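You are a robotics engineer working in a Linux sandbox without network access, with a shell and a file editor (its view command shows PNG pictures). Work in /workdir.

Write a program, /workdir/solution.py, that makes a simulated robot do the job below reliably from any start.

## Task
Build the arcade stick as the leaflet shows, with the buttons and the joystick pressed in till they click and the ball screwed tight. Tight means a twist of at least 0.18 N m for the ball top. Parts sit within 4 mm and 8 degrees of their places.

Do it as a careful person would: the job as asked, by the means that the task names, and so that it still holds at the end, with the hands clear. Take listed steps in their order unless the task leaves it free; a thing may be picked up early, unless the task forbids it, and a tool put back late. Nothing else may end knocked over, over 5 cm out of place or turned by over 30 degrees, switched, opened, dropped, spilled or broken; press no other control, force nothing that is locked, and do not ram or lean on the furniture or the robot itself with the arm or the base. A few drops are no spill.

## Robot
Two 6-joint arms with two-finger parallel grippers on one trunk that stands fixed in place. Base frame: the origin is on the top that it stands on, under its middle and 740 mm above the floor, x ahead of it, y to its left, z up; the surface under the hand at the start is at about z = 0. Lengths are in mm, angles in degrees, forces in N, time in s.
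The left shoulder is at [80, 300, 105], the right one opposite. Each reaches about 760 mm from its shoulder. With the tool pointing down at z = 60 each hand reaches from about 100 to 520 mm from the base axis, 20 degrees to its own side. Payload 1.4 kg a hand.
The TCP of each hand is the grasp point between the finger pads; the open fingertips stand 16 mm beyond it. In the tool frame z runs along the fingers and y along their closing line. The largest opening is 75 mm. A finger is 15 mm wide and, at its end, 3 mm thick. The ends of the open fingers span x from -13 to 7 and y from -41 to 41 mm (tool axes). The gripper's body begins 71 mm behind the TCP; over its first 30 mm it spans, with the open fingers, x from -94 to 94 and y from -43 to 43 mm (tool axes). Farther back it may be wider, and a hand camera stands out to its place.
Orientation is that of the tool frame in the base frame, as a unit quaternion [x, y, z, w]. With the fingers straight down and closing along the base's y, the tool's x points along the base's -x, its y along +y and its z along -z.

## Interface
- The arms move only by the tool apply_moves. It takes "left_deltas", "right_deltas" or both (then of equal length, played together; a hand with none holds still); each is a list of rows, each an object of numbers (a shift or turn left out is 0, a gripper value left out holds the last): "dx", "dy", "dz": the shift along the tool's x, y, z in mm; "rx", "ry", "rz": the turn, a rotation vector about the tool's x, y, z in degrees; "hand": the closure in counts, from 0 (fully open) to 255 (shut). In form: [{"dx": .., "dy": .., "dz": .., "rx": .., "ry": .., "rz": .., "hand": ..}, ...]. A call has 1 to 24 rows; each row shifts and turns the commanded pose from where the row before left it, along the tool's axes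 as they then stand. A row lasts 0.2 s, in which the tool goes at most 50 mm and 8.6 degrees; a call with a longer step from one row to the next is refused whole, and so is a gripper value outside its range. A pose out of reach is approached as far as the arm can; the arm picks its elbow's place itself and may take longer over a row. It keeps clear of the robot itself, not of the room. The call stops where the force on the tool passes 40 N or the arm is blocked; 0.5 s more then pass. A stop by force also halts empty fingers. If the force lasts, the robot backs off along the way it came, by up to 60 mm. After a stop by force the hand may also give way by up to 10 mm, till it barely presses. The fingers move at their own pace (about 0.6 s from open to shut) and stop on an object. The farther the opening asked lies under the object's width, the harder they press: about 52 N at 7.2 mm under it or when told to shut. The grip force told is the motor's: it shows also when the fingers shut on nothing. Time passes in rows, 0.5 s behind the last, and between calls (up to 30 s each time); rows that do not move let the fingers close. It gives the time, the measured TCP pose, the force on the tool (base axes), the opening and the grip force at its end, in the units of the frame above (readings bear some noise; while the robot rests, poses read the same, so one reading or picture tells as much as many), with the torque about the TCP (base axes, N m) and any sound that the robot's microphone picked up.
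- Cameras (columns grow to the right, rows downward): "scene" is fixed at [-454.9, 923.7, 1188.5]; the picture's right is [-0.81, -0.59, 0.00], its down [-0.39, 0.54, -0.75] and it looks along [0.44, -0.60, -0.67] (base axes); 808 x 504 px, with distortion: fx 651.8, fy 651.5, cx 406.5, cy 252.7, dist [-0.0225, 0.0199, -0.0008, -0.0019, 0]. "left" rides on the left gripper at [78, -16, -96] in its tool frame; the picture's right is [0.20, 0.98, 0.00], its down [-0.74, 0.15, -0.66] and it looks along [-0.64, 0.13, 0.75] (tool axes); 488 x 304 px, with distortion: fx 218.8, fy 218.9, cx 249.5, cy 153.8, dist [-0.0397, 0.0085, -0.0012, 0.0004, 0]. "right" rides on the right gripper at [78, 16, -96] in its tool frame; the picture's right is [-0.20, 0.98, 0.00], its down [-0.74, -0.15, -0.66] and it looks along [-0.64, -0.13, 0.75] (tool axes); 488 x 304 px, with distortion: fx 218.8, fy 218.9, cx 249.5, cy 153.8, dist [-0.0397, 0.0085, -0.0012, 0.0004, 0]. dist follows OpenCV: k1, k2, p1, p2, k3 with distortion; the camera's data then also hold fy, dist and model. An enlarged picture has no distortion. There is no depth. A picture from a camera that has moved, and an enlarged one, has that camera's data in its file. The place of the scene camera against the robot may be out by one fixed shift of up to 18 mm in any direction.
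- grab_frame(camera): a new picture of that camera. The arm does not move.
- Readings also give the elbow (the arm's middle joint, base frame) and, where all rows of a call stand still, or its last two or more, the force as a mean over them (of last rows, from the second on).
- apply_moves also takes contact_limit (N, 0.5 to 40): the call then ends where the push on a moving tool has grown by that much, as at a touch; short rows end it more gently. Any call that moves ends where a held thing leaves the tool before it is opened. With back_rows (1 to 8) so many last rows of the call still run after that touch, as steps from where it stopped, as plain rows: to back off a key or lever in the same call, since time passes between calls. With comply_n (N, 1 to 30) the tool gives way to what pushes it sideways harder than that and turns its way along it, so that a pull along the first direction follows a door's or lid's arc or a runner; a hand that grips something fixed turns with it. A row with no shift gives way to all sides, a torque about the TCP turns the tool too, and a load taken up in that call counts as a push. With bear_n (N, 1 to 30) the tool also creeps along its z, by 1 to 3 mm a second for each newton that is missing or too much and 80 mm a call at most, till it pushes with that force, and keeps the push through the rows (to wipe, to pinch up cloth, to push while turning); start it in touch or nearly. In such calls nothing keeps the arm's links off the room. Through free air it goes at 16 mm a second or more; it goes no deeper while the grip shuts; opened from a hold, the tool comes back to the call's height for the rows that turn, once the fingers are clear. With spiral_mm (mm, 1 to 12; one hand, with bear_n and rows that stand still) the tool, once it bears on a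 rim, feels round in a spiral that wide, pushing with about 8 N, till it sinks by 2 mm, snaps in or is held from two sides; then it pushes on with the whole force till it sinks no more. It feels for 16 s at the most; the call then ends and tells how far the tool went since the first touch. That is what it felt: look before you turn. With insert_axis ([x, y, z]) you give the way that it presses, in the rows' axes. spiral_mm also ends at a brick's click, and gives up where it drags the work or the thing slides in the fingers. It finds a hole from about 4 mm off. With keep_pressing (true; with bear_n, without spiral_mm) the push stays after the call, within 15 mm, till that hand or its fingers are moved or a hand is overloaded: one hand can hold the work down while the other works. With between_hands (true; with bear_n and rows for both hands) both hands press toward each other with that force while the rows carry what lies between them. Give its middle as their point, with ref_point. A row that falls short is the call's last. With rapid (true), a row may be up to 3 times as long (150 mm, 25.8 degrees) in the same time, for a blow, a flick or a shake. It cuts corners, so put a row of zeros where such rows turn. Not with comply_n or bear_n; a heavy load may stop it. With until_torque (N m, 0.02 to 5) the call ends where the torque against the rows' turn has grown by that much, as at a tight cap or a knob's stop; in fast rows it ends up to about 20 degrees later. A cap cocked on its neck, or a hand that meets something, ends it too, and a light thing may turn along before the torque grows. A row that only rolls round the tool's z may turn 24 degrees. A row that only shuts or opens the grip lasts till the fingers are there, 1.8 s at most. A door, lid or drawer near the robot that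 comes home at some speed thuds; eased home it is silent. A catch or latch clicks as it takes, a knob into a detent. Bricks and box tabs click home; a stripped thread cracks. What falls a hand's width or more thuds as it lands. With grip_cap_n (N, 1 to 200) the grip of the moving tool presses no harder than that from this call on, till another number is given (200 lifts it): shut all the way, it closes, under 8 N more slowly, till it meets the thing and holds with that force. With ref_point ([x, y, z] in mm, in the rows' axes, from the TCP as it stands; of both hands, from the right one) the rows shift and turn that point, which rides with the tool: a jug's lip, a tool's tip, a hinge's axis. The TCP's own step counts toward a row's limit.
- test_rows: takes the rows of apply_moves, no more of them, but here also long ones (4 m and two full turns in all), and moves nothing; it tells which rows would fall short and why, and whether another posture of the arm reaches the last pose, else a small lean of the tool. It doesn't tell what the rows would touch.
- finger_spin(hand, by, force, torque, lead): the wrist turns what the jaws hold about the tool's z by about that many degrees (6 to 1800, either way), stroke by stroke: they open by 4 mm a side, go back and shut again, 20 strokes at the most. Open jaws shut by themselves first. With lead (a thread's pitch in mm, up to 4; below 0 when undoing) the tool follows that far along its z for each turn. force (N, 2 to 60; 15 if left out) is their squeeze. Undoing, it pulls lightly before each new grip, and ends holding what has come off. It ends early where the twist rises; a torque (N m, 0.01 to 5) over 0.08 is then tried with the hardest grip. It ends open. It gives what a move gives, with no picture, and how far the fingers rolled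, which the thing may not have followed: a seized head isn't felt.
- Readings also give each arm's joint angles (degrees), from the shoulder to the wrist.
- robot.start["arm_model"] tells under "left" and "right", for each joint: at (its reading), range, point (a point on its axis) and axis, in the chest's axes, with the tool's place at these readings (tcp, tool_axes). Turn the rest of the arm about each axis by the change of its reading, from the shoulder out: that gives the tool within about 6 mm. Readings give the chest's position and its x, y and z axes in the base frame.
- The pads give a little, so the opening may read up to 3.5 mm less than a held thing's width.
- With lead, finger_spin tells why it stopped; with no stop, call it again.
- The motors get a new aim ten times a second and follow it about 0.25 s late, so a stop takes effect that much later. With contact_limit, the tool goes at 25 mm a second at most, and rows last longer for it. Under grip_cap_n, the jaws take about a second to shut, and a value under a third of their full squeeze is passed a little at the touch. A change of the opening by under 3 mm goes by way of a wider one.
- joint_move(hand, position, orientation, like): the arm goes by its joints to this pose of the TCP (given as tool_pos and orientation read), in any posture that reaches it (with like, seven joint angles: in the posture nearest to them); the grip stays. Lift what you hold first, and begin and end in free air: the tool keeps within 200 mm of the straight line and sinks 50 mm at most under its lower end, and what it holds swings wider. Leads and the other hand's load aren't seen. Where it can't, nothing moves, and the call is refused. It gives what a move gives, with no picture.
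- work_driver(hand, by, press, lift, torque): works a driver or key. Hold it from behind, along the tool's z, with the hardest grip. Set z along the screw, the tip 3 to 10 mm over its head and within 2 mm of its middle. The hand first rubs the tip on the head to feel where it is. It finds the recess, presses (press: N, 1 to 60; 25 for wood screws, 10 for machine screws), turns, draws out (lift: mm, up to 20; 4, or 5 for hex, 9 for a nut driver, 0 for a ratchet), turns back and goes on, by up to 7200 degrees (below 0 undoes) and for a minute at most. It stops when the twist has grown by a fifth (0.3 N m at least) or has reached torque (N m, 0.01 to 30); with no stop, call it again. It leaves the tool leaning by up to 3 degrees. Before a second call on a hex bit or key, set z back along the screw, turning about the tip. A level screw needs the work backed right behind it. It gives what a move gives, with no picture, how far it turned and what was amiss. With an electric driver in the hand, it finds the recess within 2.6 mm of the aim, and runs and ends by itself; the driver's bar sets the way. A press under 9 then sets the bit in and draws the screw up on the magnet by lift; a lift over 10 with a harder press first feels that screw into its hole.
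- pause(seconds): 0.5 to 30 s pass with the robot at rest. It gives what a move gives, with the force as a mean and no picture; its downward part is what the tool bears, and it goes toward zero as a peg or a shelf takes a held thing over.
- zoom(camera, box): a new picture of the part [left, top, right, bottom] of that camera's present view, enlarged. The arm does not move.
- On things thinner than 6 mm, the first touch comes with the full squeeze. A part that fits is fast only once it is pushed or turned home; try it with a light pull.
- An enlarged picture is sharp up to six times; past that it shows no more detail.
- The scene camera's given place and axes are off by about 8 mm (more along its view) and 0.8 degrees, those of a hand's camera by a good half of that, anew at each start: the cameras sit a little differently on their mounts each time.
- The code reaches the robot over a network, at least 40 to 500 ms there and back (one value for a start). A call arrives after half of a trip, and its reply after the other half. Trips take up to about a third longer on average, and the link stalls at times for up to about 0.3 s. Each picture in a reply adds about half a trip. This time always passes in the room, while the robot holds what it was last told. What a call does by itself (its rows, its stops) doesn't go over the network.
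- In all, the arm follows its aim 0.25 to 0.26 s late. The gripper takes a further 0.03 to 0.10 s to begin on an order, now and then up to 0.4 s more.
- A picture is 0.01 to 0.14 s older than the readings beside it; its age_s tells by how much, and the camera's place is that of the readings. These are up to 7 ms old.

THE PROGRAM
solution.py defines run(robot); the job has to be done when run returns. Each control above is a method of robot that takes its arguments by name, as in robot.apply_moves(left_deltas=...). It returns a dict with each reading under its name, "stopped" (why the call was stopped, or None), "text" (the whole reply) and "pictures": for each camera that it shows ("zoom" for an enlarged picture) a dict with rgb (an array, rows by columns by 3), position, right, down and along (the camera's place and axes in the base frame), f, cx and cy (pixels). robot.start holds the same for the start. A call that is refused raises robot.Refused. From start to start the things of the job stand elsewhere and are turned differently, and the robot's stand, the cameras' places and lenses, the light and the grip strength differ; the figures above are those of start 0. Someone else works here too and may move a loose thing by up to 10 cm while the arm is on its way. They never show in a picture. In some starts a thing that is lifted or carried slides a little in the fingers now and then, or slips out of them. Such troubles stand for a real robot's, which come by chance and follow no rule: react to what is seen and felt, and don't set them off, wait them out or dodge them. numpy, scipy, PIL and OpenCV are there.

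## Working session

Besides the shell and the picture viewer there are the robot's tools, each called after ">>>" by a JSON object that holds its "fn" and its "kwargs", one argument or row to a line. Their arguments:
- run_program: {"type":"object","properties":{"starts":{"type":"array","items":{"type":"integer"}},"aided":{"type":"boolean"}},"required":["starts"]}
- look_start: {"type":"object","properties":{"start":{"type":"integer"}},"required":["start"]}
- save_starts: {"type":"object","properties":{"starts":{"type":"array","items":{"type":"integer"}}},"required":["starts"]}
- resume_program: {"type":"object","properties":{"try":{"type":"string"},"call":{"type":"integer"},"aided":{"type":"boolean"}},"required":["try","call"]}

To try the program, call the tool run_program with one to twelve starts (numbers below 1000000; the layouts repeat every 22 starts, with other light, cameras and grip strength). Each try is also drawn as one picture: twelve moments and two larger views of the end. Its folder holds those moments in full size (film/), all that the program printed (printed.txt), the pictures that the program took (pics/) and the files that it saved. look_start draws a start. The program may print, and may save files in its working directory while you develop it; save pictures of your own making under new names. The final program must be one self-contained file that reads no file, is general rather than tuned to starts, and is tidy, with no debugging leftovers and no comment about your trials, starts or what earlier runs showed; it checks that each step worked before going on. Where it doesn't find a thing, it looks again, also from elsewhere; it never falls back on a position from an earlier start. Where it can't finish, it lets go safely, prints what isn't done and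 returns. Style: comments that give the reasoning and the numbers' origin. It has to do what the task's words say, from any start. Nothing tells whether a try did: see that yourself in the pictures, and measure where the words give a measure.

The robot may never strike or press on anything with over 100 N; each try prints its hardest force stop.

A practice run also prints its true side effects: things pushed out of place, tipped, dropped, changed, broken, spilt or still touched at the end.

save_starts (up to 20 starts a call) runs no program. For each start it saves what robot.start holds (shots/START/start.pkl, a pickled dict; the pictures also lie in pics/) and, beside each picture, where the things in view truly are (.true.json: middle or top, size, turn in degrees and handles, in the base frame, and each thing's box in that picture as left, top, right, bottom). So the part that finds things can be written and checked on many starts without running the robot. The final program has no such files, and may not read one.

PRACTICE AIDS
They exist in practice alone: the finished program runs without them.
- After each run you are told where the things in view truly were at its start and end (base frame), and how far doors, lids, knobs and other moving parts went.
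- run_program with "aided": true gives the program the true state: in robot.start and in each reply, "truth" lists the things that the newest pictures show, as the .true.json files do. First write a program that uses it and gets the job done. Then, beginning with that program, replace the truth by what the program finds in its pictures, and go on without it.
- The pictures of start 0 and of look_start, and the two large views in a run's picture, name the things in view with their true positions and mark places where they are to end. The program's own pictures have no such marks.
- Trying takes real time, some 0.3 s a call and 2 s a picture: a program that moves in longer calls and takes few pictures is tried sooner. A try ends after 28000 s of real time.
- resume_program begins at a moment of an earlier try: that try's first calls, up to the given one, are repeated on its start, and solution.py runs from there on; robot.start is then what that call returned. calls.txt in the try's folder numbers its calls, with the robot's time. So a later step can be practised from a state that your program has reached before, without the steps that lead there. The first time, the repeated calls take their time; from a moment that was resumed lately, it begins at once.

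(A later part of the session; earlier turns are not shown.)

```bash
cd /workdir && cat src/g_bench.py src/h_plan.py src/i_scout.py
```

```text
# ---------------------------------------------------------------- what is known of the bench

# From this many pixels a mm on, a picture tells a red button from the ball and a standing
# part from a fallen one.
SURE = 0.9


@dataclass(eq=False)
class Part:
    """A loose part, and how sharp the picture was that it is known from."""
    kind: Kind
    frame: np.ndarray
    sharpness: float

    @property
    def middle(self):
        return middle_of(self.kind, self.frame)

    @property
    def bodies(self):
        return [carry(self.frame, piece.points) for piece in self.kind.pieces]


class Bench:
    def __init__(self, arms):
        self.arms = arms
        self.case, self.case_known = None, False
        self.filled = 0         # so many seats hold their parts, fastened or not
        self.loose = []
        self.stands = []        # where the washer's stand is, once that is known
        self.tumbled = set()    # the kinds of which a part has fallen
        # Spots of the table, and for each the chance that a part there is still unnoticed.
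        self.spots = block(np.arange(0, 641, 40), np.arange(-880, 481, 40), (15,))
        self.unnoticed = np.ones(len(self.spots))
        # The wall on the right leaves room for the arm as it starts, and for the parts.
        self.wall = min(arms[1].base[1] - 145, np.vstack(arm_bodies(arms[1], arms[1].q))[:, 1].min() - 5)

    def other(self, arm):
        return self.arms[1 - self.arms.index(arm)]

    def parts(self, kind):
        return [part for part in self.loose if part.kind is kind]

    def complete(self):
        wanted = [seat.kind for seat in SEATS[self.filled:]]
        return all(len(self.parts(kind)) == wanted.count(kind) for kind in KINDS)

    def seated(self):
        return [Part(seat.kind, self.case @ shift(*seat.place), SURE) for seat in SEATS[:self.filled]]

    # ---- room

    def solids(self, arm, farthest, without=None):
        """All that this arm has to keep clear of on a way out to x = `farthest`, the other arm parked."""
        other, big = self.other(arm), 2000
        sides = [part.middle[1] for part in self.loose]
        self.wall = min([self.wall] + [side - 62 for side in sides])
        # The leaflets lean back by 35 degrees behind the parts, and at least 480 mm out.
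        leaflets = pose(turn([0, 35 * DEGREE, 0]), (max(480, farthest + 25), 0, 0))
        found = arm_solids(other, parked(other)) + foot_solids(other) + [
            solid(leaflets, (0, big), (-big, big), (0, 290)),
            solid(np.eye(4), (-big, big), (-big, self.wall), (-big, big)),
            post(np.eye(4), 50, 0, 48), rod((0, 0, 30), (-164, 0, 534), 24)]   # the mast between the arms
        found += [post(frame, WASHER.radius, 0, STAND_HEIGHT) for frame in self.stands]
        if self.case is not None:
            found.append(solid(self.case, *np.outer(CASE_HALF, (-1, 1)), (-CASE_HEIGHT, 0)))
            for part in self.loose + self.seated():
                found += part_solids(part.kind, part.frame) if part is not without else []
        return found

    def free_spots(self, kind, without=None):
        """Spots of the table that were seen and have room for this part and the fingers."""
        solids = self.solids(self.arms[0], 0, without) + foot_solids(self.arms[0])
        room = gap(np.pad(self.spots, ((0, 0), (0, 1)))[:, None], solids)
        return self.spots[(room > min(kind.radius + 28, 59)) & (self.unnoticed < 0.3) & (self.spots[:, 0] > 120)]

    # ---- what a look would show

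    def sharpness(self, arm, q, points):
        """How many pixels a mm at each point would get from each posture; 0 where it would not show."""
        view, cameras = View(arm.link.start["pictures"][arm.side], arm), arm.tool_for(q) @ arm.mount
        local = carry(inverse(cameras), points)
        pixels = local[..., :2] / np.maximum(local[..., 2:], 1) * view.focal + view.centre
        shown = view.within(pixels, 20) & (sample(view.cover(margin=10), np.clip(pixels, -9, 9999)) == 0)
        if self.case is not None:
            eyes = place_of(cameras)[:, None]
            crossing = points + (eyes - points) * (CASE_HEIGHT - points[:, 2:]) / (eyes[..., 2:] - points[:, 2:])
            for point in (points, crossing):
                shown &= (points[:, 2] >= CASE_HEIGHT) | (np.abs(carry(inverse(self.case), point)[..., :2]) > CASE_HALF).any(-1)
        return shown * view.focal[0] / length(local)

    def chances(self, arm, q):
        """The chance that a look from each posture notices a part at each spot."""
        return 0.7 * np.clip((self.sharpness(arm, q, self.spots) - 0.35) / 0.35, 0, 1)

    def gains(self, arm, q):
        """How much a look from each posture promises.  The parts are laid out within half a metre of the case."""
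        likely = self.unnoticed * np.exp(-(apart(self.spots, place_of(self.case)) / 450) ** 4)
        doubtful = np.reshape([part.middle for part in self.loose if part.sharpness < SURE], (-1, 3))
        extra = (self.sharpness(arm, q, doubtful) > 0.5).sum(1) if len(doubtful) else 0
        return self.chances(arm, q) @ likely + 1.5 * extra

    def expect_near(self, point, spread):
        self.unnoticed = np.maximum(self.unnoticed, 4 * np.exp(-0.5 * (apart(self.spots, point) / spread) ** 2))

    def lose(self, kind, point, spread):
        self.tumbled.add(kind)
        self.expect_near(point, spread)

    # ---- what a look has shown

    def cover(self, view, *bodies):
        other = self.other(view.arm)
        return view.cover(arm_bodies(other, parked(other)) + list(bodies))

    def sight_case(self, view, mask, off=5.0):
        """The case's pose as this picture shows it, or None.  A case that has been moved is followed."""
        pieces, scale = case_pieces(self.filled), view.focal[0] / max(130, view.eye[2])
        found = fit(view, self.case, pieces, [off] * 3 + [0.6 * DEGREE] * 3, max(2, off * scale), view.tool, mask)
        clear = shown_share(view, self.case, pieces, mask) > 0.3 and view.sharpness(place_of(self.case)) > 0.55
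        if found.support < 0.7 or found.count < 80:
            if not clear or found.support >= 0.7:
                return None
            found = find_case(view, self.filled, mask)
            if not found:
                self.case_known = False
                return None
        seen = upright(*found.pose[:2, 3], CASE_HEIGHT, yaw_of(found.pose))
        moved = untwist(inverse(self.case) @ seen)
        if clear:
            self.case_known = True
            if length(moved[:2]) > 5 or abs(moved[5]) > 1.5 * DEGREE:
                print("dev: case moved", moved * [1, 1, 1, 57, 57, 57], found.support, found.count)  # dev
                self.case = seen
        return found.pose

    def detect(self, view):
        """The loose parts in this picture, as (kind, pose)."""
        wanted = {seat.kind for seat in SEATS[self.filled:]}
        seated = [body for part in self.seated() for body in part.bodies]
        levels = [(0.0, [case_body(self.case)])]
        if self.tumbled & wanted:
            levels.append((CASE_HEIGHT, [carry(self.case, piece.points) for piece in label_pieces()[1:]]))
        found = []
        for floor, hiding in levels:
            mask = self.cover(view, *seated, *hiding)
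            here = find_coloured(view, self.tumbled, floor, mask)
            here += find_joysticks(view, floor, mask) if JOYSTICK in wanted else []
            here += find_washers(view, (floor,) if floor else (0, STAND_HEIGHT), mask) if WASHER in wanted else []
            for kind, frame in here:
                on_case = (np.abs((inverse(self.case) @ frame)[:2, 3]) < CASE_HALF).all()
                if kind in (self.tumbled & wanted if floor else wanted) and on_case == bool(floor):
                    found.append((kind, frame))
        return found

    def recheck(self, view, part):
        """A known part that this picture hasn't turned up: it is fitted anew, or forgotten if it is gone."""
        nearer = [other for other in self.loose + self.seated()
                  if length(other.middle - view.eye) < length(part.middle - view.eye) - 15]
        hiding = [body for other in nearer for body in other.bodies]
        mask = self.cover(view, *hiding, *([case_body(self.case)] if part.middle[2] < CASE_HEIGHT else []))
        if view.sharpness(part.middle) > SURE and shown_share(view, part.frame, part.kind.pieces, mask) > 0.75:
            found = refit(view, part.kind, part.frame, mask, 6)
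            if found.support > 0.6:
                part.frame, part.sharpness = found.pose, view.sharpness(part.middle)
            else:
                print("dev: gone", part.kind.name, part.middle, found.support)  # dev
                self.loose.remove(part)
                self.expect_near(part.middle, 70)

    def take_in(self, view):
        """Brings what is known up to date with a picture."""
        self.sight_case(view, self.cover(view))
        if not self.case_known:
            return
        found = [Part(kind, frame, view.sharpness(place_of(frame))) for kind, frame in self.detect(view)]
        for part in list(self.loose):
            if all(apart(part.middle, new.middle) > 22 for new in found):
                self.recheck(view, part)
        for new in found:
            same = [part for part in self.loose if apart(part.middle, new.middle) <= 22]
            if all(new.sharpness > min(part.sharpness, SURE) for part in same):
                self.loose = [part for part in self.loose if part not in same] + [new]
                if new.kind is WASHER and abs(new.frame[2, 3] - STAND_HEIGHT) < 1:
                    self.stands = [new.frame @ shift(z=-STAND_HEIGHT)]
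# ---------------------------------------------------------------- choosing grips

YAWS = np.arange(24) * 15 * DEGREE
PITCHES = np.array([0, 6, 12, 18, 26, 34, 42]) * DEGREE
# A leaning hand reaches farther, but sees and presses less well.
LEANING_COSTS = (PITCHES / (14 * DEGREE)) ** 2
STOPOVER_COST = 5.0
Plan = namedtuple("Plan", "cost arm part tool direct")


def grips_on(kind, frame, yaws=YAWS):
    """The tool's poses, by pitch and yaw, that hold an upright part standing at `frame`."""
    rotation = hand_turn(yaws + yaw_of(frame)[..., None, None], PITCHES[:, None])
    point = place_of(frame)[..., None, None, :] + kind.grip * UP
    return pose(rotation, point - rotation[..., 2] * (16 - kind.below))


def pose_costs(bench, arm, tools, rises, opening, without=None):
    """How bad each pose of the tool is, taken at these heights above itself; infinite where it won't do."""
    q, found = arm.solve(np.array([shift(z=rise) @ tools for rise in rises]))
    costs, usable = np.full(tools.shape[:-2], np.inf), found.all(0)
    if usable.any():
        solids = bench.solids(arm, place_of(tools)[..., 0].min(), without)
        room = clearance(arm, q[:, usable], solids, hand_spheres(opening)).min(0)
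        slack = arm.range_left(q[:, usable]).min(0)
        # Little room, a joint near its end, a far turned wrist and a nearly straight elbow all count.
        costs[usable] = (np.where(room > -1, 4 * np.exp(-room / 5) + 12 * np.exp(-np.maximum(room, -1)), np.inf)
                         + np.exp(-slack / (3 * DEGREE)) + 12 * np.exp(-slack / DEGREE)
                         + 0.1 * q[0, usable, 5] ** 2 + 4 * np.exp(-q[0, usable, 2] / (20 * DEGREE)))
    return costs


def taking_costs(bench, arm, kind, tools, without):
    return pose_costs(bench, arm, tools, (0, 25), kind.width + 18, without)


def seating_costs(bench, arm, seat, tools):
    return pose_costs(bench, arm, tools, (seat.stop, seat.entry + 8), seat.kind.width + 7)


def seat_grips(bench, seat):
    return grips_on(seat.kind, bench.case @ shift(*seat.place))


def stopovers(bench, arms, seat, without=None):
    """Places to set a part down, what going on from each to its seat costs, and each arm's costs there."""
    spots = bench.free_spots(seat.kind, without)
    reaches = np.array([apart(spots, arm.base) for arm in arms])
    spots = spots[((reaches > 200) & (reaches < 460)).any(0)]
    spots = spots[np.argsort(apart(spots, place_of(bench.case)))][:72:3]
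    frames = upright(spots[:, 0], spots[:, 1], 0, np.zeros(len(spots)))
    onward, there = np.full(len(spots), np.inf), {}
    for arm in arms:
        there[arm] = taking_costs(bench, arm, seat.kind, grips_on(seat.kind, frames, YAWS[::2]), without).min(-1)
        seating = seating_costs(bench, arm, seat, seat_grips(bench, seat)).min(-1) + LEANING_COSTS
        onward = np.minimum(onward, (there[arm] + seating).min(-1))
    return frames, onward, there


def plan(bench, arms, seat):
    """Which arm takes which part how, and whether it can bring it straight to the seat."""
    kind, plans, takes = seat.kind, [], []

    def choose(arm, part, tools, costs, direct):
        best = np.unravel_index(costs.argmin(), costs.shape)
        plans.append(Plan(costs[best], arm, part, tools[best], direct))

    # Round parts go in turned any way, the joystick by quarter turns: every sixth of YAWS.
    classes = 6 if kind is JOYSTICK else 1
    for arm in arms:
        seating = seating_costs(bench, arm, seat, seat_grips(bench, seat))
        seating = np.tile(seating.reshape(len(PITCHES), -1, classes).min(1), len(YAWS) // classes)
        for part in bench.parts(kind):
            tools = grips_on(kind, part.frame)
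            costs = taking_costs(bench, arm, kind, tools, part)
            takes.append((arm, part, tools, costs))
            choose(arm, part, tools, costs + seating + LEANING_COSTS[:, None], True)
    if min(each.cost for each in plans) > STOPOVER_COST + 3:
        _, onward, there = stopovers(bench, arms, seat)
        for arm, part, tools, costs in takes:
            rest = (there[arm] + onward[:, None]).min(0, initial=np.inf) + STOPOVER_COST + LEANING_COSTS / 4
            choose(arm, part, tools, costs + rest[:, None], False)
    best = min(plans, key=lambda each: each.cost)
    if best.cost == np.inf:
        raise Setback(f"no grip brings the {kind.name} to its seat")
    return best
# ---------------------------------------------------------------- getting about and looking

Load = namedtuple("Load", "kind held")   # `held` is the part's pose in the tool's frame


class Scout:
    """Moves the arms through free air, one at a time, and finds out where things are."""

    def __init__(self, robot):
        self.link = Link(robot)
        self.arms = [Arm(self.link, side) for side in ("left", "right")]
        self.bench = Bench(self.arms)
        self.arm, self.load = self.arms[0], None
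        self.calibrated = []

    def riders(self, opening):
        spheres = hand_spheres(opening)
        return np.vstack([spheres, load_spheres(*self.load)]) if self.load else spheres

    def travel(self, goal, opening=None):
        arm = self.arm
        solids = self.bench.solids(arm, max(arm.tool[0, 3], arm.tool_for(goal)[0, 3]))
        arm.follow(route(arm, goal, solids, self.riders(max(arm.opening, opening or 0))), 32.0, opening)

    def hover(self, tool, rise, opening=None):
        """Travels to so high above a pose of the tool."""
        postures = climb(self.arm, tool, tool[2, 3] + rise)
        if not len(postures):
            raise Setback(f"the {self.arm.side} arm cannot get above {place_of(tool).round()}")
        self.travel(postures[-1], opening)

    def lift(self, rise, opening=None, wait=0):
        arm = self.arm
        arm.follow(np.vstack([arm.q, climb(arm, arm.tool, arm.tool[2, 3] + rise)]), 10.0, opening, wait)

    def park(self):
        if np.abs(self.arm.q - parked(self.arm)).max() > 5 * DEGREE:
            self.travel(parked(self.arm))

    def use(self, arm):
        if arm is not self.arm:
            self.park()
            self.arm = arm

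    def look(self, around=None, reach=65.0):
        """A picture of the hand's camera; with `around`, enlarged to `reach` mm about that point."""
        arm = self.arm
        if around is None:
            return View(self.link.call("grab_frame", camera=arm.side)["pictures"][arm.side], arm)
        whole = View(self.link.start["pictures"][arm.side], arm)
        half = np.minimum(reach * whole.sharpness(around) * np.array([1.6, 1]), whole.size / 2 - 1)
        middle = np.clip(whole.pixels(around), half, whole.size - half)
        box = np.r_[middle - half, middle + half].round().astype(int).tolist()
        return View(self.link.call("zoom", camera=arm.side, box=box)["pictures"]["zoom"], arm)

    def cover(self, view):
        """What the arms and the load hide."""
        bodies = Part(self.load.kind, view.tool @ self.load.held, SURE).bodies if self.load else []
        return self.bench.cover(view, *bodies)

    def viewpoints(self, arm):
        """Free postures to look from, high enough for an arm that is not calibrated yet."""
        spots = block((180, 260, 340), (140, 175), (4, 14, 28))   # reach, height and pitch
        targets = pose(hand_turn(0, spots[:, 2] * DEGREE), arm.base * [1, 1, 0] + np.insert(spots[:, :2], 1, 0, 1))
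        bent, found = arm.solve(targets)
        turns = block(np.arange(-80, 101, 20), (-14, 0, 14), np.arange(-105, 106, 35)) * DEGREE
        q = np.repeat(bent[found], len(turns), 0)
        q[:, [0, 4, 5]] = np.tile(turns + [0, 90 * DEGREE, 0], (found.sum(), 1))
        return q[clearance(arm, q, self.bench.solids(arm, 0), self.riders(FULL_OPENING)) > 30]

    # ---- the case, and the arms' errors

    def case_worth(self, arm, q, case):
        marks = carry(case, [(*seat.place[:2], 0) for seat in SNAP_SEATS] + [(-120, 60, 0), (-60, 60, 0)])
        return np.minimum(self.bench.sharpness(arm, q, marks), 0.8).mean(1)

    def case_views(self, count):
        """Pictures of where the case is thought to be, from postures that differ as much as they can."""
        arm, bench = self.arm, self.bench
        options, used = self.viewpoints(arm), []
        for number in range(count):
            # Till it has been seen, the table in front of the arm is searched from left to right.
            case = upright(300, -100 - 150 * (number % 3), CASE_HEIGHT) if bench.case is None else bench.case
            worth = self.case_worth(arm, options, case)
            good = options[worth >= (0.75 if used else 0.97) * worth.max()]
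            novelty = np.min([length((good - q) * [1, 1, 1, 1, 1.5, 0.5]) for q in used + [arm.q]], 0)
            used.append(good[novelty.argmax() if used else novelty.argmin()])
            try:
                self.travel(used[-1], None if self.load else FULL_OPENING)
            except Setback:
                continue
            yield self.look()

    def sightings_of_case(self, wanted, views):
        sightings = []
        for view in self.case_views(wanted + 5):
            views.append(view)
            found = find_case(view, 0, view.cover(), (-20, 0, 20))
            if found:
                sightings.append((view, found))
                self.bench.case = upright(*found.pose[:2, 3], CASE_HEIGHT, yaw_of(found.pose))
            if len(sightings) == wanted:
                break
        return sightings

    def calibrate(self):
        """Finds the cameras' mounts by the fingers, and the arms' errors by the case seen from many postures."""
        bench, (left, right), fingers, views = self.bench, self.arms, [], []
        for self.arm in self.arms:
            view = self.look(place_of(self.arm.tool), 50)
            fingers.append((view, find_fingers(view)))
            self.arm.mount = inverse(fingers[-1][1].pose) @ view.camera
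        self.arm = left
        for _ in range(3):
            self.use(right)
            sightings = self.sightings_of_case(6, views)
            if len(sightings) < 3:
                continue
            # The left arm is left out where the case, and so its parts, are too far for it to see well.
            if self.case_worth(left, self.viewpoints(left), bench.case).max() > 0.45:
                self.use(left)
                sightings += self.sightings_of_case(6, views)
                # One more look by the first arm shows whether the case has been moved meanwhile.
                self.use(right)
                sightings += self.sightings_of_case(1, views)
            bench.case, misfits = calibrate(self.arms, sightings, fingers)
            misfits = np.array([misfits[view] for view, _ in sightings])
            self.note("misfits", str(misfits), len(views), [found.support for _, found in fingers])  # dev
            self.calibrated = [arm for arm in self.arms if sum(view.arm is arm for view, _ in sightings) >= 3]
            if misfits[-1] < 3 and (misfits > 3).sum() < 2:
                break
        if not self.calibrated:
            raise Setback("the case was not found")
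        bench.case_known, case = True, bench.case
        for view in views:
            if view.arm in self.calibrated:
                view.locate()
                bench.take_in(view)
                bench.unnoticed *= 1 - bench.chances(view.arm, view.q[None])[0]
        bench.case, bench.case_known = case, True

    def find_case_again(self):
        for arm in [self.arm] if self.load else sorted(self.calibrated, key=lambda arm: arm is not self.arm):
            self.use(arm)
            for view in self.case_views(6):
                self.bench.sight_case(view, self.cover(view))
                if self.bench.case_known:
                    return
        raise Setback("the case was not found again")

    # ---- the parts

    def survey(self, *closely):
        """Takes in what shows from here, and looks closely at these parts and all doubtful ones."""
        bench, view = self.bench, self.look()
        bench.take_in(view)
        if not bench.case_known:
            raise Setback("the case is not where it was")
        mask = self.cover(view)
        for part in list(bench.loose):
            wanted = any(apart(part.middle, other.middle) < 22 for other in closely)
            doubtful = part.sharpness < SURE and view.sharpness(part.middle) > 0.45
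            if part in bench.loose and (wanted or doubtful) and view.shows(part.middle[None], mask)[0]:
                part.sharpness += 0.1   # so a part that shows badly is not looked at for ever
                bench.take_in(self.look(part.middle))

    def search(self, satisfied, looks):
        """Looks round, each time from where most is to be gained, till `satisfied` tells so."""
        bench = self.bench
        for _ in range(looks):
            if satisfied():
                break
            choices = []
            for arm in self.calibrated:
                q = self.viewpoints(arm)
                # A look costs about as much time as turning a joint by 2 rad, a change of arms as much again.
                effort = 2 + np.abs(q - arm.q).max(1) + 2 * (arm is not self.arm)
                gains = bench.gains(arm, q) / effort
                choices.append((gains.max(), arm, q[gains.argmax()]))
            gain, arm, q = max(choices, key=lambda choice: choice[0])
            self.note("search", arm.side, round(gain, 2), len(bench.loose))  # dev
            bench.unnoticed *= 1 - bench.chances(arm, q[None])[0]
            self.use(arm)
            self.travel(q, FULL_OPENING)
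            self.survey()
        return satisfied()
```

```bash
cd /workdir && cat src/j_job.py src/z_dev.py dev/main.py dev/build.py dev/lg.py dev/at.py dev/m5.py
```

```text
# ---------------------------------------------------------------- the job

TIP = np.array([0.0, 0.0, 16.0])    # between the fingertips, in the tool's frame
FIRM, WASHER_GRIP, TURNING_GRIP = 200, 30, 15   # caps on the grip; 200 lifts the cap
# The ball has to bear 0.18 N m.  The reading has up to 0.1 of the wrist's own friction in it,
# and as much again is margin.
TIGHT = 0.38
# Where a blocked part is tried next, from the place that the picture gives.
DITHER = np.array([(0, 0, 0), (0, 0, 0), (1.3, 0, 0), (-0.7, 1.2, 0), (-0.7, -1.2, 0)])


class Job(Scout):
    def build(self):
        """Goes through the leaflet's steps; returns the seats that are not done."""
        done = 0
        try:
            self.calibrate()
            for seat in SEATS:
                self.persist(seat)
                done += 1
                checkpoint(self, "seat")  # dev
        except Setback as setback:
            print(f"Giving up: {setback}.")
        self.withdraw()
        return SEATS[done:]

    def persist(self, seat):
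        for setbacks in range(8):
            try:
                if setbacks:
                    self.recover(seat, setbacks)
                if seat not in SEATS[:self.bench.filled]:
                    if not self.load:
                        self.fetch(seat)
                    self.insert(seat)
                return self.fasten(seat)
            except Setback as setback:
                print(f"The {seat.kind.name}: {setback}.")
                self.note("SETBACK")  # dev
        raise Setback(f"the {seat.kind.name} could not be fitted")

    def holds(self, kind):
        """The pads give, so the opening reads up to 3.5 mm less than the part's width."""
        return -5 < self.arm.opening - kind.width < 2

    def let_go(self, rise):
        self.load = None
        self.lift(rise, min(self.arm.opening + 10, FULL_OPENING), 2)

    def recover(self, seat, setbacks):
        """Gets the hand into free air, and what is known back in line with what is there."""
        arm, bench = self.arm, self.bench
        if self.load and not self.holds(self.load.kind):
            bench.lose(self.load.kind, place_of(arm.tool), 110)
            # Lost over its seat, it may have fallen in; the check of the seat will tell.
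            bench.filled += int(apart(place_of(arm.tool), carry(bench.case, [seat.place])[0]) < 20)
            self.load = None
        if self.load:
            self.lift(30)
        else:
            self.let_go(30)
        if not bench.case_known:
            self.find_case_again()
        if self.load and setbacks % 2 == 0:
            self.put_down(seat)

    def withdraw(self):
        """Sets down what is still held and takes both hands away from the work."""
        try:
            if self.load and self.holds(self.load.kind):
                self.put_down(SEATS[self.bench.filled])
            self.let_go(20)
            headings = np.array([0, -20, 20, 40, 60])[:, None] * np.eye(6)[0] * DEGREE
            self.use(self.arms[1])
            options = parked(self.arm) + headings
            room = clearance(self.arm, options, self.bench.solids(self.arm, 0), hand_spheres(FULL_OPENING))
            self.travel(options[room.argmax()])
        except Setback as setback:
            print(f"The hands could not be taken away: {setback}.")

    # ---- taking a part

    def fetch(self, seat):
        """Takes up a part for this seat, by way of a stopover where no single grip will do."""
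        bench, kind = self.bench, seat.kind
        if not bench.filled:
            self.search(bench.complete, 8)
        for _ in range(3):
            if not self.search(lambda: bench.parts(kind), 12):
                bench.lose(kind, place_of(bench.case), 250)
                bench.filled += 1   # it may be in its seat after all; the check of the seat will tell
                raise Setback("it was not found")
            chosen = plan(bench, self.calibrated, seat)
            self.note("---", kind.name, chosen.arm.side, round(chosen.cost, 1), chosen.direct, chosen.part.middle, "pitch", round(180 - tilt_of(chosen.tool) / DEGREE))  # dev
            self.use(chosen.arm)
            self.take(chosen.part, chosen.tool)
            if chosen.direct:
                return
            self.put_down(seat)
        raise Setback("no grip brings it to its seat")

    def take(self, known, tool):
        arm, bench, kind = self.arm, self.bench, known.kind
        middle = known.middle
        self.hover(tool, max(100 - tool[2, 3], 55), kind.width + 18)
        self.survey(known)
        parts = [part for part in bench.parts(kind) if length(part.middle - middle) < 10]
        if not parts:
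            raise Setback("it is not where it was")
        part, = parts
        tool = shift(*(part.middle - middle)) @ tool
        self.note("seen", part.middle - middle, round(part.sharpness, 1))  # dev
        arm.follow(np.vstack([arm.solve(tool)[0], climb(arm, tool, arm.tool[2, 3] - 10)])[::-1], 14.0)
        arm.trim(np.zeros(3), place_of(tool), across=1.5)
        held = inverse(arm.tool) @ part.frame
        arm.fingers(0, 6, grip_cap_n=WASHER_GRIP if kind is WASHER else FIRM)
        self.note("gripped", Arm.difference(tool, arm.tool), arm.opening)  # dev
        if not self.holds(kind):
            raise Setback(f"the fingers closed to {arm.opening} mm")
        bench.loose.remove(part)
        self.load = Load(kind, shift(y=-carry(held, [kind.grip * UP])[0, 1]) @ held)

    def see_load(self, view, off):
        kind, held = self.load
        found = sight_load(view, kind, held, off)
        self.note("held", view, found, view.tool @ held)  # dev
        if not self.holds(kind) or found.support < 0.5:
            raise Setback("it does not show between the fingers")
        self.load = Load(kind, inverse(view.tool) @ found.pose)

    def put_down(self, seat):
        """Stands the load on the table, where it can best be taken again for its seat."""
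        arm, bench, kind = self.arm, self.bench, self.load.kind
        frames, onward, _ = stopovers(bench, self.calibrated, seat)
        frames = frames[:, None] @ upright(0, 0, 0, YAWS)
        costs = taking_costs(bench, arm, kind, frames @ inverse(self.load.held), None) + np.minimum(onward, 50)[:, None]
        if costs.min(initial=np.inf) == np.inf:
            raise Setback("there is no place to set it down")
        frame = frames[np.unravel_index(costs.argmin(), costs.shape)]
        self.hover(frame @ inverse(self.load.held), 70)
        self.see_load(self.look(), 4)
        tool = frame @ inverse(self.load.held)
        # The washer has to fall the last bit, since the fingertips reach below it.
        tool[2, 3] += max(0, 1 - carry(tool, [TIP])[0, 2])
        arm.go(shift(z=10) @ tool)
        arm.go(shift(z=-1) @ tool, 4.0, free=False)
        bench.loose.append(Part(kind, upright(*(arm.tool @ self.load.held)[:2, 3], 0, yaw_of(frame)), SURE))
        self.note("put down", place_of(arm.tool @ self.load.held))  # dev
        self.let_go(40)

    # ---- bringing it into its seat

    def see_case(self, view, off):
        """The case as seen from here, which is what counts for aiming from here."""
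        before = self.bench.case
        case = self.bench.sight_case(view, self.cover(view), off)
        if case is None:
            self.bench.case_known = False
            raise Setback("the case does not show")
        self.note("case", Arm.difference(before, case))  # dev
        if apart(place_of(case), place_of(before)) > 15 or abs(wrap(yaw_of(case) - yaw_of(before))) > 6 * DEGREE:
            raise Setback("the case has been moved")
        return case

    def insert(self, seat):
        arm, bench, kind = self.arm, self.bench, seat.kind
        homes = upright(*seat.place, YAWS)
        costs = seating_costs(bench, arm, seat, bench.case @ homes @ inverse(self.load.held))
        if kind is JOYSTICK:
            costs[np.arange(len(YAWS)) % 6 > 0] = np.inf
        if costs.min() == np.inf:
            raise Setback("as it is held, it cannot be brought to its seat")
        home = homes[costs.argmin()]
        self.hover(bench.case @ home @ inverse(self.load.held), seat.entry + 20)
        view = self.look()
        self.see_load(view, 4)
        case = self.see_case(view, 5)
        self.link.heard = ""

        def offset():
            return untwist(inverse(case @ home) @ arm.tool @ self.load.held)

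        for dither in DITHER:
            if length(offset()[:2]) > 4 or length(offset()[3:5]) > 4 * DEGREE or not 2 < offset()[2] - seat.entry < 9:
                arm.go(case @ home @ shift(z=seat.entry + 5) @ inverse(self.load.held), 8.0)
            view = self.look(place_of(arm.tool @ self.load.held))
            self.see_load(view, 2)
            case = self.see_case(view, 3)
            foot, tool = place_of(self.load.held), case @ home @ inverse(self.load.held)
            self.note("seen", offset())  # dev
            arm.trim(foot, carry(case @ home, [dither + seat.rim * UP])[0], seat.entry + 3.5 - seat.rim, 0.7,
                     np.arctan2(-tool[0, 1], tool[1, 1]) if kind is JOYSTICK else None)
            self.note("trimmed", offset())  # dev
            # Stopped by a rim, the soft arm presses with about half a newton for each mm that is left.
            arm.sink(foot, offset()[2] - max(seat.stop, seat.entry - 12))
            self.note("sunk", offset())  # dev
            # The ball goes on by 4 mm only, too little to tell by its height.
            if offset()[2] < seat.entry - (1 if kind is BALL else 4.5) and (kind is not BALL or arm.pinned(foot)):
                break
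            if offset()[2] < seat.entry + 2:
                arm.sink(foot, offset()[2] - seat.entry - 5)
        else:
            raise Setback("it does not go in")
        if kind is JOYSTICK:
            arm.go(case @ home @ shift(z=seat.stop) @ inverse(self.load.held), 5.0, free=False)
        bench.filled += 1
        self.let_go(35 if kind in (JOYSTICK, BALL) else 22)

    # ---- making it fast

    def check_seat(self, seat):
        """Looks from above whether the part is in its seat; returns the seat's pose as seen from there."""
        bench, kind = self.bench, seat.kind
        top = carry(bench.case, [seat.place])[0] + kind.height * UP
        if apart(place_of(self.arm.tool), top) > 25:
            tools = seat_grips(bench, seat)
            costs = np.array([pose_costs(bench, arm, tools, (seat.stop, 40), kind.width + 7) + LEANING_COSTS[:, None]
                              for arm in self.calibrated])
            number, *best = np.unravel_index(costs.argmin(), costs.shape)
            self.use(self.calibrated[number])
            self.hover(tools[tuple(best)], 50, kind.width + 10)
            self.see_case(self.look(), 5)
        view = self.look(top)
        home = self.see_case(view, 5) @ shift(*seat.place)
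        spread = [1, 1, 3] + [1 * DEGREE] * 3
        # Until it is made fast, a button stands 2 mm high and the ball 6.
        found = max((fit(view, home @ shift(z=rise), seated_pieces(seat), spread, 3 * view.sharpness(top))
                     for rise in (1, 5)), key=lambda each: each.support)
        self.note("seated", view, found, home)  # dev
        if found.support > 0.55:
            return home
        bench.filled -= 1
        hanging = fit(view, home @ shift(z=seat.rim), kind.pieces, spread, 3 * view.sharpness(top))
        if hanging.support > 0.6:
            bench.loose.append(Part(kind, hanging.pose, SURE))
        else:
            bench.lose(kind, top, 110)
        raise Setback("it is not in its seat")

    def fasten(self, seat):
        home = self.check_seat(seat)
        if seat is BALL_SEAT:
            self.screw(home)
            self.check_seat(seat)
        elif seat in SNAP_SEATS and "snap" not in self.link.heard:
            self.press_home(seat, home)

    def press_home(self, seat, home):
        """A button is pressed with the shut fingertips, the joystick by its shaft; the catches take 6 to 12 N."""
        arm, is_stick = self.arm, seat is STICK_SEAT
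        contact = place_of(home) + (JOYSTICK.grip - JOYSTICK.below + 2 if is_stick else seat.kind.height) * UP
        rotation = arm.tool[:3, :3]
        arm.go(pose(rotation, contact - rotation @ TIP), 6.0, 25 if is_stick else 0, 3, free=False)
        if is_stick:
            arm.fingers(0, 4, grip_cap_n=FIRM)
        for force in (8, 11, 14, 18):
            if "snap" not in self.link.heard:
                arm.press(TIP, force)
                self.note("pressed", np.r_[carry(arm.tool, [TIP])[0] - contact, 0, 0, 0], force)  # dev
        arm.aim = None
        self.lift(40, 25, 2) if is_stick else self.lift(15)
        if "snap" not in self.link.heard:
            raise Setback("it has not clicked")

    # ---- the ball

    def sweep(self, arm, frame, held):
        """Postures that turn a held part clockwise about its axis, 5 degrees each, and which of them will do."""
        q, found = arm.solve(frame @ upright(0, 0, 0, -np.arange(72) * 5 * DEGREE) @ inverse(held))
        room = clearance(arm, q, self.bench.solids(arm, 0), hand_spheres(BALL.width + 25))
        return q, found & (arm.range_left(q) > 2 * DEGREE) & (q[:, 2] > 28 * DEGREE) & (room > 2)

    def stroke(self, postures):
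        """Turns the ball through these postures, or till it resists.  Returns how many it has passed.

        The light grip slips at about 0.3 N m, so the stroke cannot strip the thread or turn the case.
        """
        arm = self.arm
        try:
            arm.follow(postures, 38.0, free=False, until_torque=0.25, grip_cap_n=TURNING_GRIP)
        except Setback as stop:
            self.note("stroke", stop)  # dev
            arm.anchor()
        return np.abs(postures - arm.q).sum(1).argmin()

    def longest_stroke(self, home):
        best = (-np.inf,)
        for arm in self.calibrated:
            # The wrist's dead sector points at the arm's base; the sweep begins there.
            away = np.arctan2(*(place_of(home) - arm.base)[1::-1])
            frame = upright(*place_of(home), away + np.pi)
            for tool, leaning in zip(grips_on(BALL, frame, np.zeros(1))[:, 0], LEANING_COSTS):
                q, good = self.sweep(arm, frame, inverse(tool) @ frame)
                numbers = np.flatnonzero(good)
                run = max(np.split(numbers, np.flatnonzero(np.diff(numbers) > 1) + 1), key=len)
                worth = len(run) - 2 * leaning + 5 * (arm is self.arm)
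                if len(run) > 10 and worth > best[0]:
                    best = (worth, arm, q[run], carry(inverse(tool), [place_of(frame) + BALL_MIDDLE * UP])[0])
        if len(best) == 1:
            raise Setback("no hand can turn it")
        return best[1:]

    def screw(self, home):
        """Turns the ball down stroke by stroke, about six and a half turns, till it is tight."""
        home = home @ shift(z=2.5)   # halfway down the thread
        arm, q, middle = self.longest_stroke(home)
        if arm is not self.arm:
            self.use(arm)
            self.hover(arm.tool_for(q[len(q) // 2]), 50, BALL.width + 25)
            home = self.see_case(self.look(), 5) @ shift(*BALL_SEAT.place) @ shift(z=2.5)
            arm, q, middle = self.longest_stroke(home)
        self.hover(arm.tool_for(q[0]), 35, BALL.width + 25)
        arm.go(arm.tool_for(q[0]))
        turned, resisted = 0, False
        while turned < 9 * 72:
            arm.aim_at(arm.aim)
            arm.trim(middle, place_of(home) + BALL_MIDDLE * UP, across=0.9)
            arm.fingers(0, 4, grip_cap_n=TURNING_GRIP)
            if not self.holds(BALL):
                raise Setback("the fingers have missed it")
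            # Tested here, at a stroke's start, the wrist has all its range left for twisting.
            if (resisted or turned > 5.5 * 72) and self.tighten():
                return self.let_go(40)
            reached = self.stroke(q[np.abs(q - arm.q).sum(1).argmin():])
            turned, resisted = turned + max(reached, 10), np.abs(q[-1] - arm.q).max() > 10 * DEGREE
            self.note("stroke", np.r_[carry(arm.tool, [middle])[0] - place_of(home) - BALL_MIDDLE * UP, 0, 0, 0], reached * 5, turned * 5, arm.torque, arm.opening)  # dev
            arm.follow(q[np.abs(q - arm.q).sum(1).argmin()::-1], 38.0, BALL.width + 25, 2)
        raise Setback("it does not get tight")

    def tighten(self):
        """Twists the ball with a firm grip, a few degrees at a time, till it has borne TIGHT three times running."""
        arm, borne = self.arm, []
        arm.fingers(0, 3, grip_cap_n=FIRM)
        while len(borne) < 20:
            # The pads and the thread creep, so about two thirds of what is asked are left to read.
            borne.append(arm.wring(2 * TIGHT))
            self.note("wrung", np.round(arm.torque, 2).tolist(), arm.opening, round(arm.q[5] / DEGREE, 1))  # dev
            if borne[-1] < TIGHT / 2 or min(([0, 0] + borne)[-3:]) >= TIGHT:
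                break
        arm.aim_at(arm.q + arm.bias)
        return min(borne[-3:]) >= TIGHT and self.holds(BALL)


def run(robot):
    undone = Job(robot).build()
    print("Not done: " + ", ".join(seat.kind.name for seat in undone) if undone else "The arcade stick is built.")


# ================================================================ development only
import base64, io, pickle, sys, time, traceback, zlib
np.set_printoptions(precision=1, suppress=True, linewidth=220)


class Log:
    def __init__(s, robot, start=None):
        s.r = robot; s.start = start or robot.start; s.Refused = robot.Refused; s.calls = []; s.t = 0; s.truth = {}; s.base = 0

    def __getattr__(s, n):
        def f(**k):
            try:
                r = getattr(s.r, n)(**k)
            except s.r.Refused as e:
                s.calls.append((n, k, str(e))); raise
            s.t = r.get('time_s', s.t)
            c = dict(r)
            if 'pictures' in c:
                c['pictures'] = {a: dict(p, rgb=cv2.imencode('.png', np.ascontiguousarray(p['rgb']))[1]) for a, p in c['pictures'].items() if n in ('zoom', 'grab_frame')}
            s.calls.append((n, k, c))
            snd = [l for l in r['text'].split('\n') if not l.startswith(('time_s', 'left_', 'right_', 'chest', 'taken', 'truth')) and 'allow a turn' not in l]
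            if n not in ('zoom', 'grab_frame') and (snd or r['stopped']):
                print(f'   [{s.base + len(s.calls)}] {n}:', ' | '.join(snd)[:200])
            return r
        return f

    def save(s):
        pickle.dump((s.start, s.calls), open('log.pkl', 'wb'))


def shared(robot):
    g = globals()
    table = {n: g[n] for n in g if isinstance(g[n], type) and g[n].__module__ == Job.__module__}
    table.update({k.name: k for k in KINDS}, robot=robot)
    return table


def dump_state(job, extra=None):
    names = {id(v): k for k, v in shared(job.link.robot).items()}

    class P(pickle.Pickler):
        def persistent_id(s, o):
            return names.get(id(o), 'none' if isinstance(o, View) else None)
    f = io.BytesIO()
    start = {k: v for k, v in job.link.robot.start.items() if k != 'pictures'}
    start['pictures'] = {k: dict(p, rgb=np.zeros_like(p['rgb']) + 128) for k, p in job.link.robot.start['pictures'].items() if k != 'scene'}
    keep = job.link.start; job.link.start = start
    P(f).dump((start, job, extra, job.link.robot.base + len(job.link.robot.calls)))
    job.link.start = keep
    return zlib.compress(f.getvalue())


def load_state(robot, data):
    table = shared(robot)

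    class U(pickle.Unpickler):
        def persistent_load(s, k):
            return table.get(k)
    robot.start, job, extra, robot.base = U(io.BytesIO(zlib.decompress(data))).load()
    return job, extra


def checkpoint(job, name, extra=None):
    n = job.link.robot.base + len(job.link.robot.calls)
    open(f'ck_{n:04d}_{name}.bin', 'wb').write(dump_state(job, extra))


def dev_note(self, what, *a):
    head = f'{self.link.robot.t:6.1f} [{self.link.robot.base + len(self.link.robot.calls)}] {what}'
    if a and isinstance(a[0], View):
        v, f, was = a
        d = Arm.difference(was, f.pose)
        print(head, '%.2f n %d' % (f.support, f.count), d * [1, 1, 1, 57.3, 57.3, 57.3])
    elif a and np.shape(a[0]) == (6,):
        print(head, a[0] * [1, 1, 1, 57.3, 57.3, 57.3], *a[1:], 'F', self.arm.force)
    else:
        print(head, *a)


Scout.note = dev_note
real_run = run
def run(robot):
    robot = Log(robot); t0 = time.process_time()
    try:
        real_run(robot)
    except Exception:
        traceback.print_exc(file=sys.stdout)
    finally:
        print('cpu', round(time.process_time() - t0)); robot.save()
import glob,sys,base64
src='\n\n'.join(open(f).read().strip('\n')+'\n' for f in sorted(glob.glob('/workdir/src/[a-y]_*.py')))
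if len(sys.argv)>1 and sys.argv[1]!='final':
    src+=open('/workdir/src/z_dev.py').read()
    ck=base64.b64encode(open(sys.argv[2],'rb').read()).decode() if len(sys.argv)>2 else ''
    src+='\nCHECKPOINT = base64.b64decode(%r)\n'%ck+open(sys.argv[1]).read()
else:
    src=''.join(l for l in src.splitlines(True) if not l.rstrip().endswith('# dev'))
open('/workdir/solution.py','w').write(src)
compile(src,'solution.py','exec')
"""lg.py run from to [truth-word]: one line a call"""
import pickle,sys,glob,numpy as np
np.set_printoptions(precision=1,suppress=True,linewidth=200)
d=glob.glob(f'/workdir/runs/{sys.argv[1]}*')[0]; start,calls=pickle.load(open(d+'/log.pkl','rb'))
side=None
for i,(n,k,r) in enumerate(calls,1):
    side=k.get('hand') or k.get('camera') or ('left' if 'left_deltas' in k else 'right' if 'right_deltas' in k else side)
    if not int(sys.argv[2])<=i<=int(sys.argv[3]): continue
    if isinstance(r,str): print(i,n,'REFUSED',r[:80]); continue
    if side+'_tool_pos' in r: print(i,n[:5],side[0],r['time_s'],len(k.get(side+'_deltas',[])) or '',np.array(r[side+'_tool_pos']),np.delete(r[side+'_joint angles'],2),'F',np.array(r[side+'_force']),'o',r[side+'_opening'],r.get('heard') or '',(r['stopped'] or '')[:60])
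    else: print(i,n)
    if len(sys.argv)>4:
        for t in r.get('truth',[]):
            if sys.argv[4] in t['name']: print('      ',t['name'],t['centre'],t['yaw'],t['tilt'])
"""at(run, n) -> job as of the last checkpoint with the arms read up to call n, the View of that call (if any), its truth."""
import glob,pickle,sys,types,cv2,numpy as np
def current():
    src=''.join(open(f).read() for f in sorted(glob.glob('/workdir/src/[a-z]_*.py')))
    m=types.ModuleType('sol'); sys.modules['sol']=m; open('/workdir/tmp/all.py','w').write(src); exec(compile(src,'/workdir/tmp/all.py','exec'),m.__dict__); return m.__dict__
G=current(); globals().update({k:v for k,v in G.items() if not k.startswith('__')})
np.set_printoptions(precision=2,suppress=True,linewidth=200)
_logs={}
def log_of(run):
    d=glob.glob(f'/workdir/runs/{run}*')[0]
    if d not in _logs:
        if len(_logs)>2: _logs.clear()
        _logs[d]=pickle.load(open(d+'/log.pkl','rb'))
    return d,*_logs[d]
class R: pass
def side_of(k): return k.get('hand') or k.get('camera') or ('left' if 'left_deltas' in k else 'right' if 'right_deltas' in k else None)
def view_of(job,call):
    n,k,r=call; p=list(r['pictures'].values())[0]
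    return View(dict(p,rgb=cv2.imdecode(p['rgb'],1)),job.arms[k['camera']=='right'])
def walk(run,n):
    """yields (number, job, call) from the last checkpoint before n on"""
    d,start,calls=log_of(run); cks=sorted(glob.glob(d+'/ck_*.bin')); ck=([c for c in cks if int(c.split('ck_')[1][:4])<n] or cks[:1])[-1]
    r=R(); job,_=load_state(r,open(ck,'rb').read()); r.t=0; r.calls=[]; side=None
    for i,(name,k,rep) in enumerate(calls,1):
        side=side_of(k) or side
        if side: job.arm=job.arms[side=='right']
        if i<n-40: continue
        if not isinstance(rep,str) and 'left_tool_pos' in rep: job.arm.read(rep)
        if i>=n: yield i,job,(name,k,rep)
def at(run,n):
    i,job,call=next(walk(run,n))
    return job,(view_of(job,call) if call[0] in('zoom','grab_frame') else None),call[2].get('truth')
def show(v,k=1,gain=200): return cv2.resize(np.clip(v.image*gain,0,255).astype(np.uint8),None,fx=k,fy=k,interpolation=cv2.INTER_CUBIC)
def draw(im,view,frame,pieces,k=1,mask=None):
    P,N,T,W,E=trace(view,frame,pieces,view.cover() if mask is None else mask)
    if len(P)>1:
        px=view.pixels(carry(frame,P)); off,st=find_edges(view,px,N,T,E,2)
        for u,ok in zip(px,(st>.012)&(abs(off)<1.1)): cv2.circle(im,tuple(((u+.5)*k-.5).round().astype(int).tolist()),1,(0,255,0) if ok else (255,0,255),-1)
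    return im
def outline(im,mask,k=1):
    for c in cv2.findContours(mask,cv2.RETR_LIST,cv2.CHAIN_APPROX_SIMPLE)[0]: cv2.polylines(im,[((c+.5)*k).astype(np.int32)],True,(255,255,0),1)
    return im
def sheet(ims,cols,name='/workdir/tmp/a.png'):
    h=max(i.shape[0] for i in ims); w=max(i.shape[1] for i in ims); W=np.zeros((h*((len(ims)+cols-1)//cols),w*cols,3),np.uint8)
    for n,i in enumerate(ims): W[n//cols*h:n//cols*h+i.shape[0],n%cols*w:n%cols*w+i.shape[1]]=i
    cv2.imwrite(name,W[...,::-1])
def tell(job, what=''):
    r = job.link.call('grab_frame', camera=job.arm.side)
    print('      true', what, [(t['centre'], t['yaw'], t['tilt']) for t in r.get('truth', []) if 'ball' in t['name'] or 'case' in t['name']])

def run(robot):
    robot = Log(robot); now = robot.start
    try:
        job, _ = load_state(robot, CHECKPOINT)
        arm = job.arm; arm.read(now); arm.aim = None
        arm.fingers(60, 4)
        home = job.bench.case @ shift(*BALL_SEAT.place) @ shift(z=1.5)
        _, q, middle = job.longest_stroke(home)
        print('range', np.degrees(q[[0, -1], 5]), np.degrees(arm.limits[:, 5]))
        stuck = False
        for stroke in range(4):
            arm.follow(q[np.abs(q - arm.q).sum(1).argmin()::-1], 38.0, 60, 2)
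            arm.aim_at(arm.aim); arm.trim(middle, place_of(home) + BALL_MIDDLE * UP, across=0.9)
            arm.fingers(0, 4, grip_cap_n=15)
            for i in range(0, len(q) - 5, 3):
                arm.follow(q[i + 1:i + 4], 20.0, free=False)
                arm.read(job.link.call('pause', seconds=0.5))
                lag = (arm.aim - arm.q - arm.bias) / DEGREE
                print(stroke, i * 5, 'lag', lag, 'T', np.round(arm.torque, 2).tolist())
                if abs(lag[5]) > 2.2 or arm.torque[2] > 0.25:
                    stuck = True; break
            tell(job)
            if stuck: break
        arm.aim_at(arm.q + arm.bias)
        arm.fingers(0, 3, grip_cap_n=FIRM)
        for torque in (0.2, 0.2, 0.3, 0.3, 0.3, 0.4, 0.4, 0.4, 0.5, 0.5, 0.5, 0.6, 0.6, 0.6, 0.8, 0.8, 0.8, 1.0, 1.0, 1.0, 1.3, 1.3):
            before = arm.tool; arm.wring(torque)
            print('wring', torque, 'gave', round(-yaw_of(arm.tool @ inverse(before)) / DEGREE, 2), 'lag', (arm.aim - arm.q - arm.bias) / DEGREE, 'q6', round(arm.q[5] / DEGREE, 1), np.round(arm.torque, 2).tolist(), arm.opening); tell(job)
            if 'crack' in job.link.heard: break
        arm.aim_at(arm.q + arm.bias)
        job.let_go(40)
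    except Exception:
        traceback.print_exc(file=sys.stdout)
    finally:
        robot.save()
```

```bash
cd /workdir && ls runs | tr '\n' ' '; echo; grep -l "left the\|leaves\|slip" runs/*/printed.txt; grep -h -B3 -A3 "left the\|slip" runs/*/printed.txt | cut -c1-220 | head -60; cat dev/e5.py tmp/s1.py tmp/plans.py
```

```text
002_start1 004_start1 005_start11 005_start7 005_start8 006_start1 007_start1 007_start10 007_start15 008_start7 009_start7 010_start2 011_start1 012_start2 013_start1 014_start1 015_start2 015_start23 016_start1 017_start1 018_start1 019_start1 020_start1 021_start1 022_start44 022_start45 022_start46 022_start47 022_start48 022_start49 022_start50 022_start51 022_start52 022_start53 022_start54 022_start55 023_start50 
runs/016_start1/printed.txt
runs/018_start1/printed.txt
runs/022_start53/printed.txt
--- purple button left 5.95 yaw 160 136 tilt 18
 141.9 [56] part support 0.93 n 39 moved [ 0.93  0.73 -2.42 -0.04  0.03 -0.  ]
opening 25.9 56.4
   [65] apply_moves: heard: thud | stopped in row 12 (left hand): the held thing left the tool; the commanded pose is now the measured one
Traceback (most recent call last):
  File "solution.py", line 1463, in run
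    finish(job, arm, seat, *job.insert(arm, seat, held, put))
--
    ~~~~~~~~~^^^^^^^^^^^^^^^^^^^^^^^^^^^^^^^^^^^^^^^^^^^^^^^
  File "solution.py", line 305, in send
    raise Setback(f"the {self.side} arm was stopped: {reply['stopped']}")
<run_path>.Setback: the left arm was stopped: stopped in row 12 (left hand): the held thing left the tool; the commanded pose is now the measured one
--
      true  arcade stick case [326.0, -27.0, 26.0] -89.0 0 [0.0, 52.0]
      true  ball top [314.0, 61.0, 103.0] 19.0 0 [87.0, 119.0]
1049.3 [510] start [   4.68    3.63    1.23    0.      0.   -101.52] T [-0.03  0.04 -0.04] lag [ 1.3  -1.11  1.14 -0.76  0.37  1.15] open 58.3 F [ 3.1 -1.3  1.4]
   [512] apply_moves: stopped in row 23 (left hand): the held thing left the tool; the commanded pose is now the measured one
Traceback (most recent call last):
  File "solution.py", line 1528, in run
    screw(job, arm, home)
--
    ~~~~~~~~~^^^^^^^^^^^^^^^^^^^^^^^^^^^^^^^^^^^^^^^^^^^^^^^^^^^^^^^^^^
  File "solution.py", line 319, in send
    raise Setback(f"the {self.side} arm was stopped: {reply['stopped']}")
<run_path>.Setback: the left arm was stopped: stopped in row 23 (left hand): the held thing left the tool; the commanded pose is now the measured one
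--
 234.6 [122] --- yellow button right 2.8 True [ 164. -493.   15.] pitch 0
 238.0 [126] seen [-2.7  1.5 -0. ] 2.1
 244.7 [128] gripped [-0.1 -0.8 -0.8 -0.1  0.   0.3] 32.0 F [0.3 0.2 2.8]
   [129] apply_moves: stopped in row 11 (right hand): the held thing left the tool; the commanded pose is now the measured one
The yellow button: the right arm was stopped: stopped in row 11 (right hand): the held thing left the tool; the commanded pose is now the measured one.
 247.6 [129] SETBACK
   [131] apply_moves: heard: thud
 251.2 [131] --- yellow button right 8.8 False [ 255.8 -569.9   15. ] pitch 26
def run(robot):
    robot = Log(robot); out = []
    job = Job(robot); arm = job.arms[1]
    print(arm.base, np.degrees(arm.limits))
    arm.errors = arm.errors * 0
    arm.aim_at(arm.q); here = arm.nominal(arm.aim)
    def row(a, b):
        s = untwist(inverse(a) @ b)
        return dict(zip(("dx", "dy", "dz", "rx", "ry", "rz"), np.r_[s[:3], np.degrees(s[3:])].tolist()))
    for heading in (0, -60):
      for z in (25, 60, 110, 170):
        for roll in (0, 45, 80, 110, -80):
          for pitch in (0, 15, -15) if heading == 0 else (0,):
            h = heading * DEGREE
            P = [pose(hand_turn(h + roll * DEGREE, pitch * DEGREE), arm.base * [1, 1, 0] + [r * np.cos(h), r * np.sin(h), z]) for r in [250] + list(range(200, 59, -7))]
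            P = [here] + P
            r = robot.r.test_rows(right_deltas=[row(a, b) for a, b in zip(P, P[1:])])
            out.append((heading, z, roll, pitch, r['text']))
    pickle.dump(out, open('rows.pkl', 'wb')); print(out[0][-1][:1200])
import re
exec(open('dev/lib.py').read())
start=pickle.load(open('shots/6/start.pkl','rb')); arm=Arm(Dummy(start),'right'); arm.errors*=0
rs=[250]+list(range(200,59,-7))
for heading,z,roll,pitch,t in pickle.load(open('runs/023_start50/rows.pkl','rb')):
    m=re.search(r'\(row (\d+): (.*?); short by ([\d.]+) mm and ([\d.]+)',t)
    if not m: print(heading,z,roll,pitch,t[:60]); continue
    i=int(m[1])-1; r=rs[i]+float(m[3]); h=heading*DEGREE
    T=pose(hand_turn(h+roll*DEGREE,pitch*DEGREE),arm.base*[1,1,0]+[r*np.cos(h),r*np.sin(h),z]); q,f=arm.solve(T)
    if 'body' in m[2]:
        tool,rods=limbs(arm,q); H=carried(tool,hand_spheres(50)); col=foot_solids(arm)[0]
        d=distance(col,H[:,:3])-H[:,3]; up=rod(*rods[0]); d2=distance(up,H[:,:3])-H[:,3]
        print(heading,z,roll,pitch,'r',r,'q',np.degrees(q).round().astype(int),'col %.0f'%d.min(),hand_spheres(50)[d.argmin(),:3].round(),'upper %.0f'%d2.min(),'rod-col',[round(float((distance(col,np.linspace(a,b,9))-c).min())) for a,b,c in rods[2:]])
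    else: print(heading,z,roll,pitch,'r',r,m[2][:20])
exec(open('/workdir/dev/lib.py').read())
TRUTH=pickle.load(open('/workdir/tmp/truth.pkl','rb'))
NAMED={k.name:k for k in KINDS}
def kind_of(t): return NAMED.get(t['name'].replace('arcade ','').replace('small ','').replace(' unit',''))
def setup(s):
    st=pickle.load(open(f'/workdir/shots/{s}/start.pkl','rb'))
    arms=[Arm(Dummy(st),x) for x in('left','right')]
    b=Bench(arms); T=TRUTH[s]; c=[t for t in T if 'case' in t['name']][0]
    b.case=upright(*c['centre'][:2],52,c['yaw']*DEGREE); b.unnoticed*=0
    b.loose=[Part(kind_of(t),upright(*t['centre'][:2],14*(kind_of(t) is WASHER),t['yaw']*DEGREE),1) for t in T if kind_of(t)]
    return arms,b
if __name__=='__main__':
  for s in map(int,sys.argv[1:]) if sys.argv[1:] else range(22):
    arms,b=setup(s); out=[]; t0=time.time()
    for seat in SEATS:
        if not b.parts(seat.kind): out.append('-'); b.filled+=1; continue
        try:
            p=plan(b,arms,seat); b.loose.remove(p.part)
            out.append('%s%s%.0f/%.0f'%(p.arm.side[0],'' if p.direct else '*',p.cost,180-tilt_of(p.tool)/DEGREE))
        except Setback as e: out.append('NONE'+str(b.parts(seat.kind)[0].middle[:2].round()))
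        b.filled+=1
    print(s,' '.join(out),'%.0fs'%(time.time()-t0),flush=True)
```

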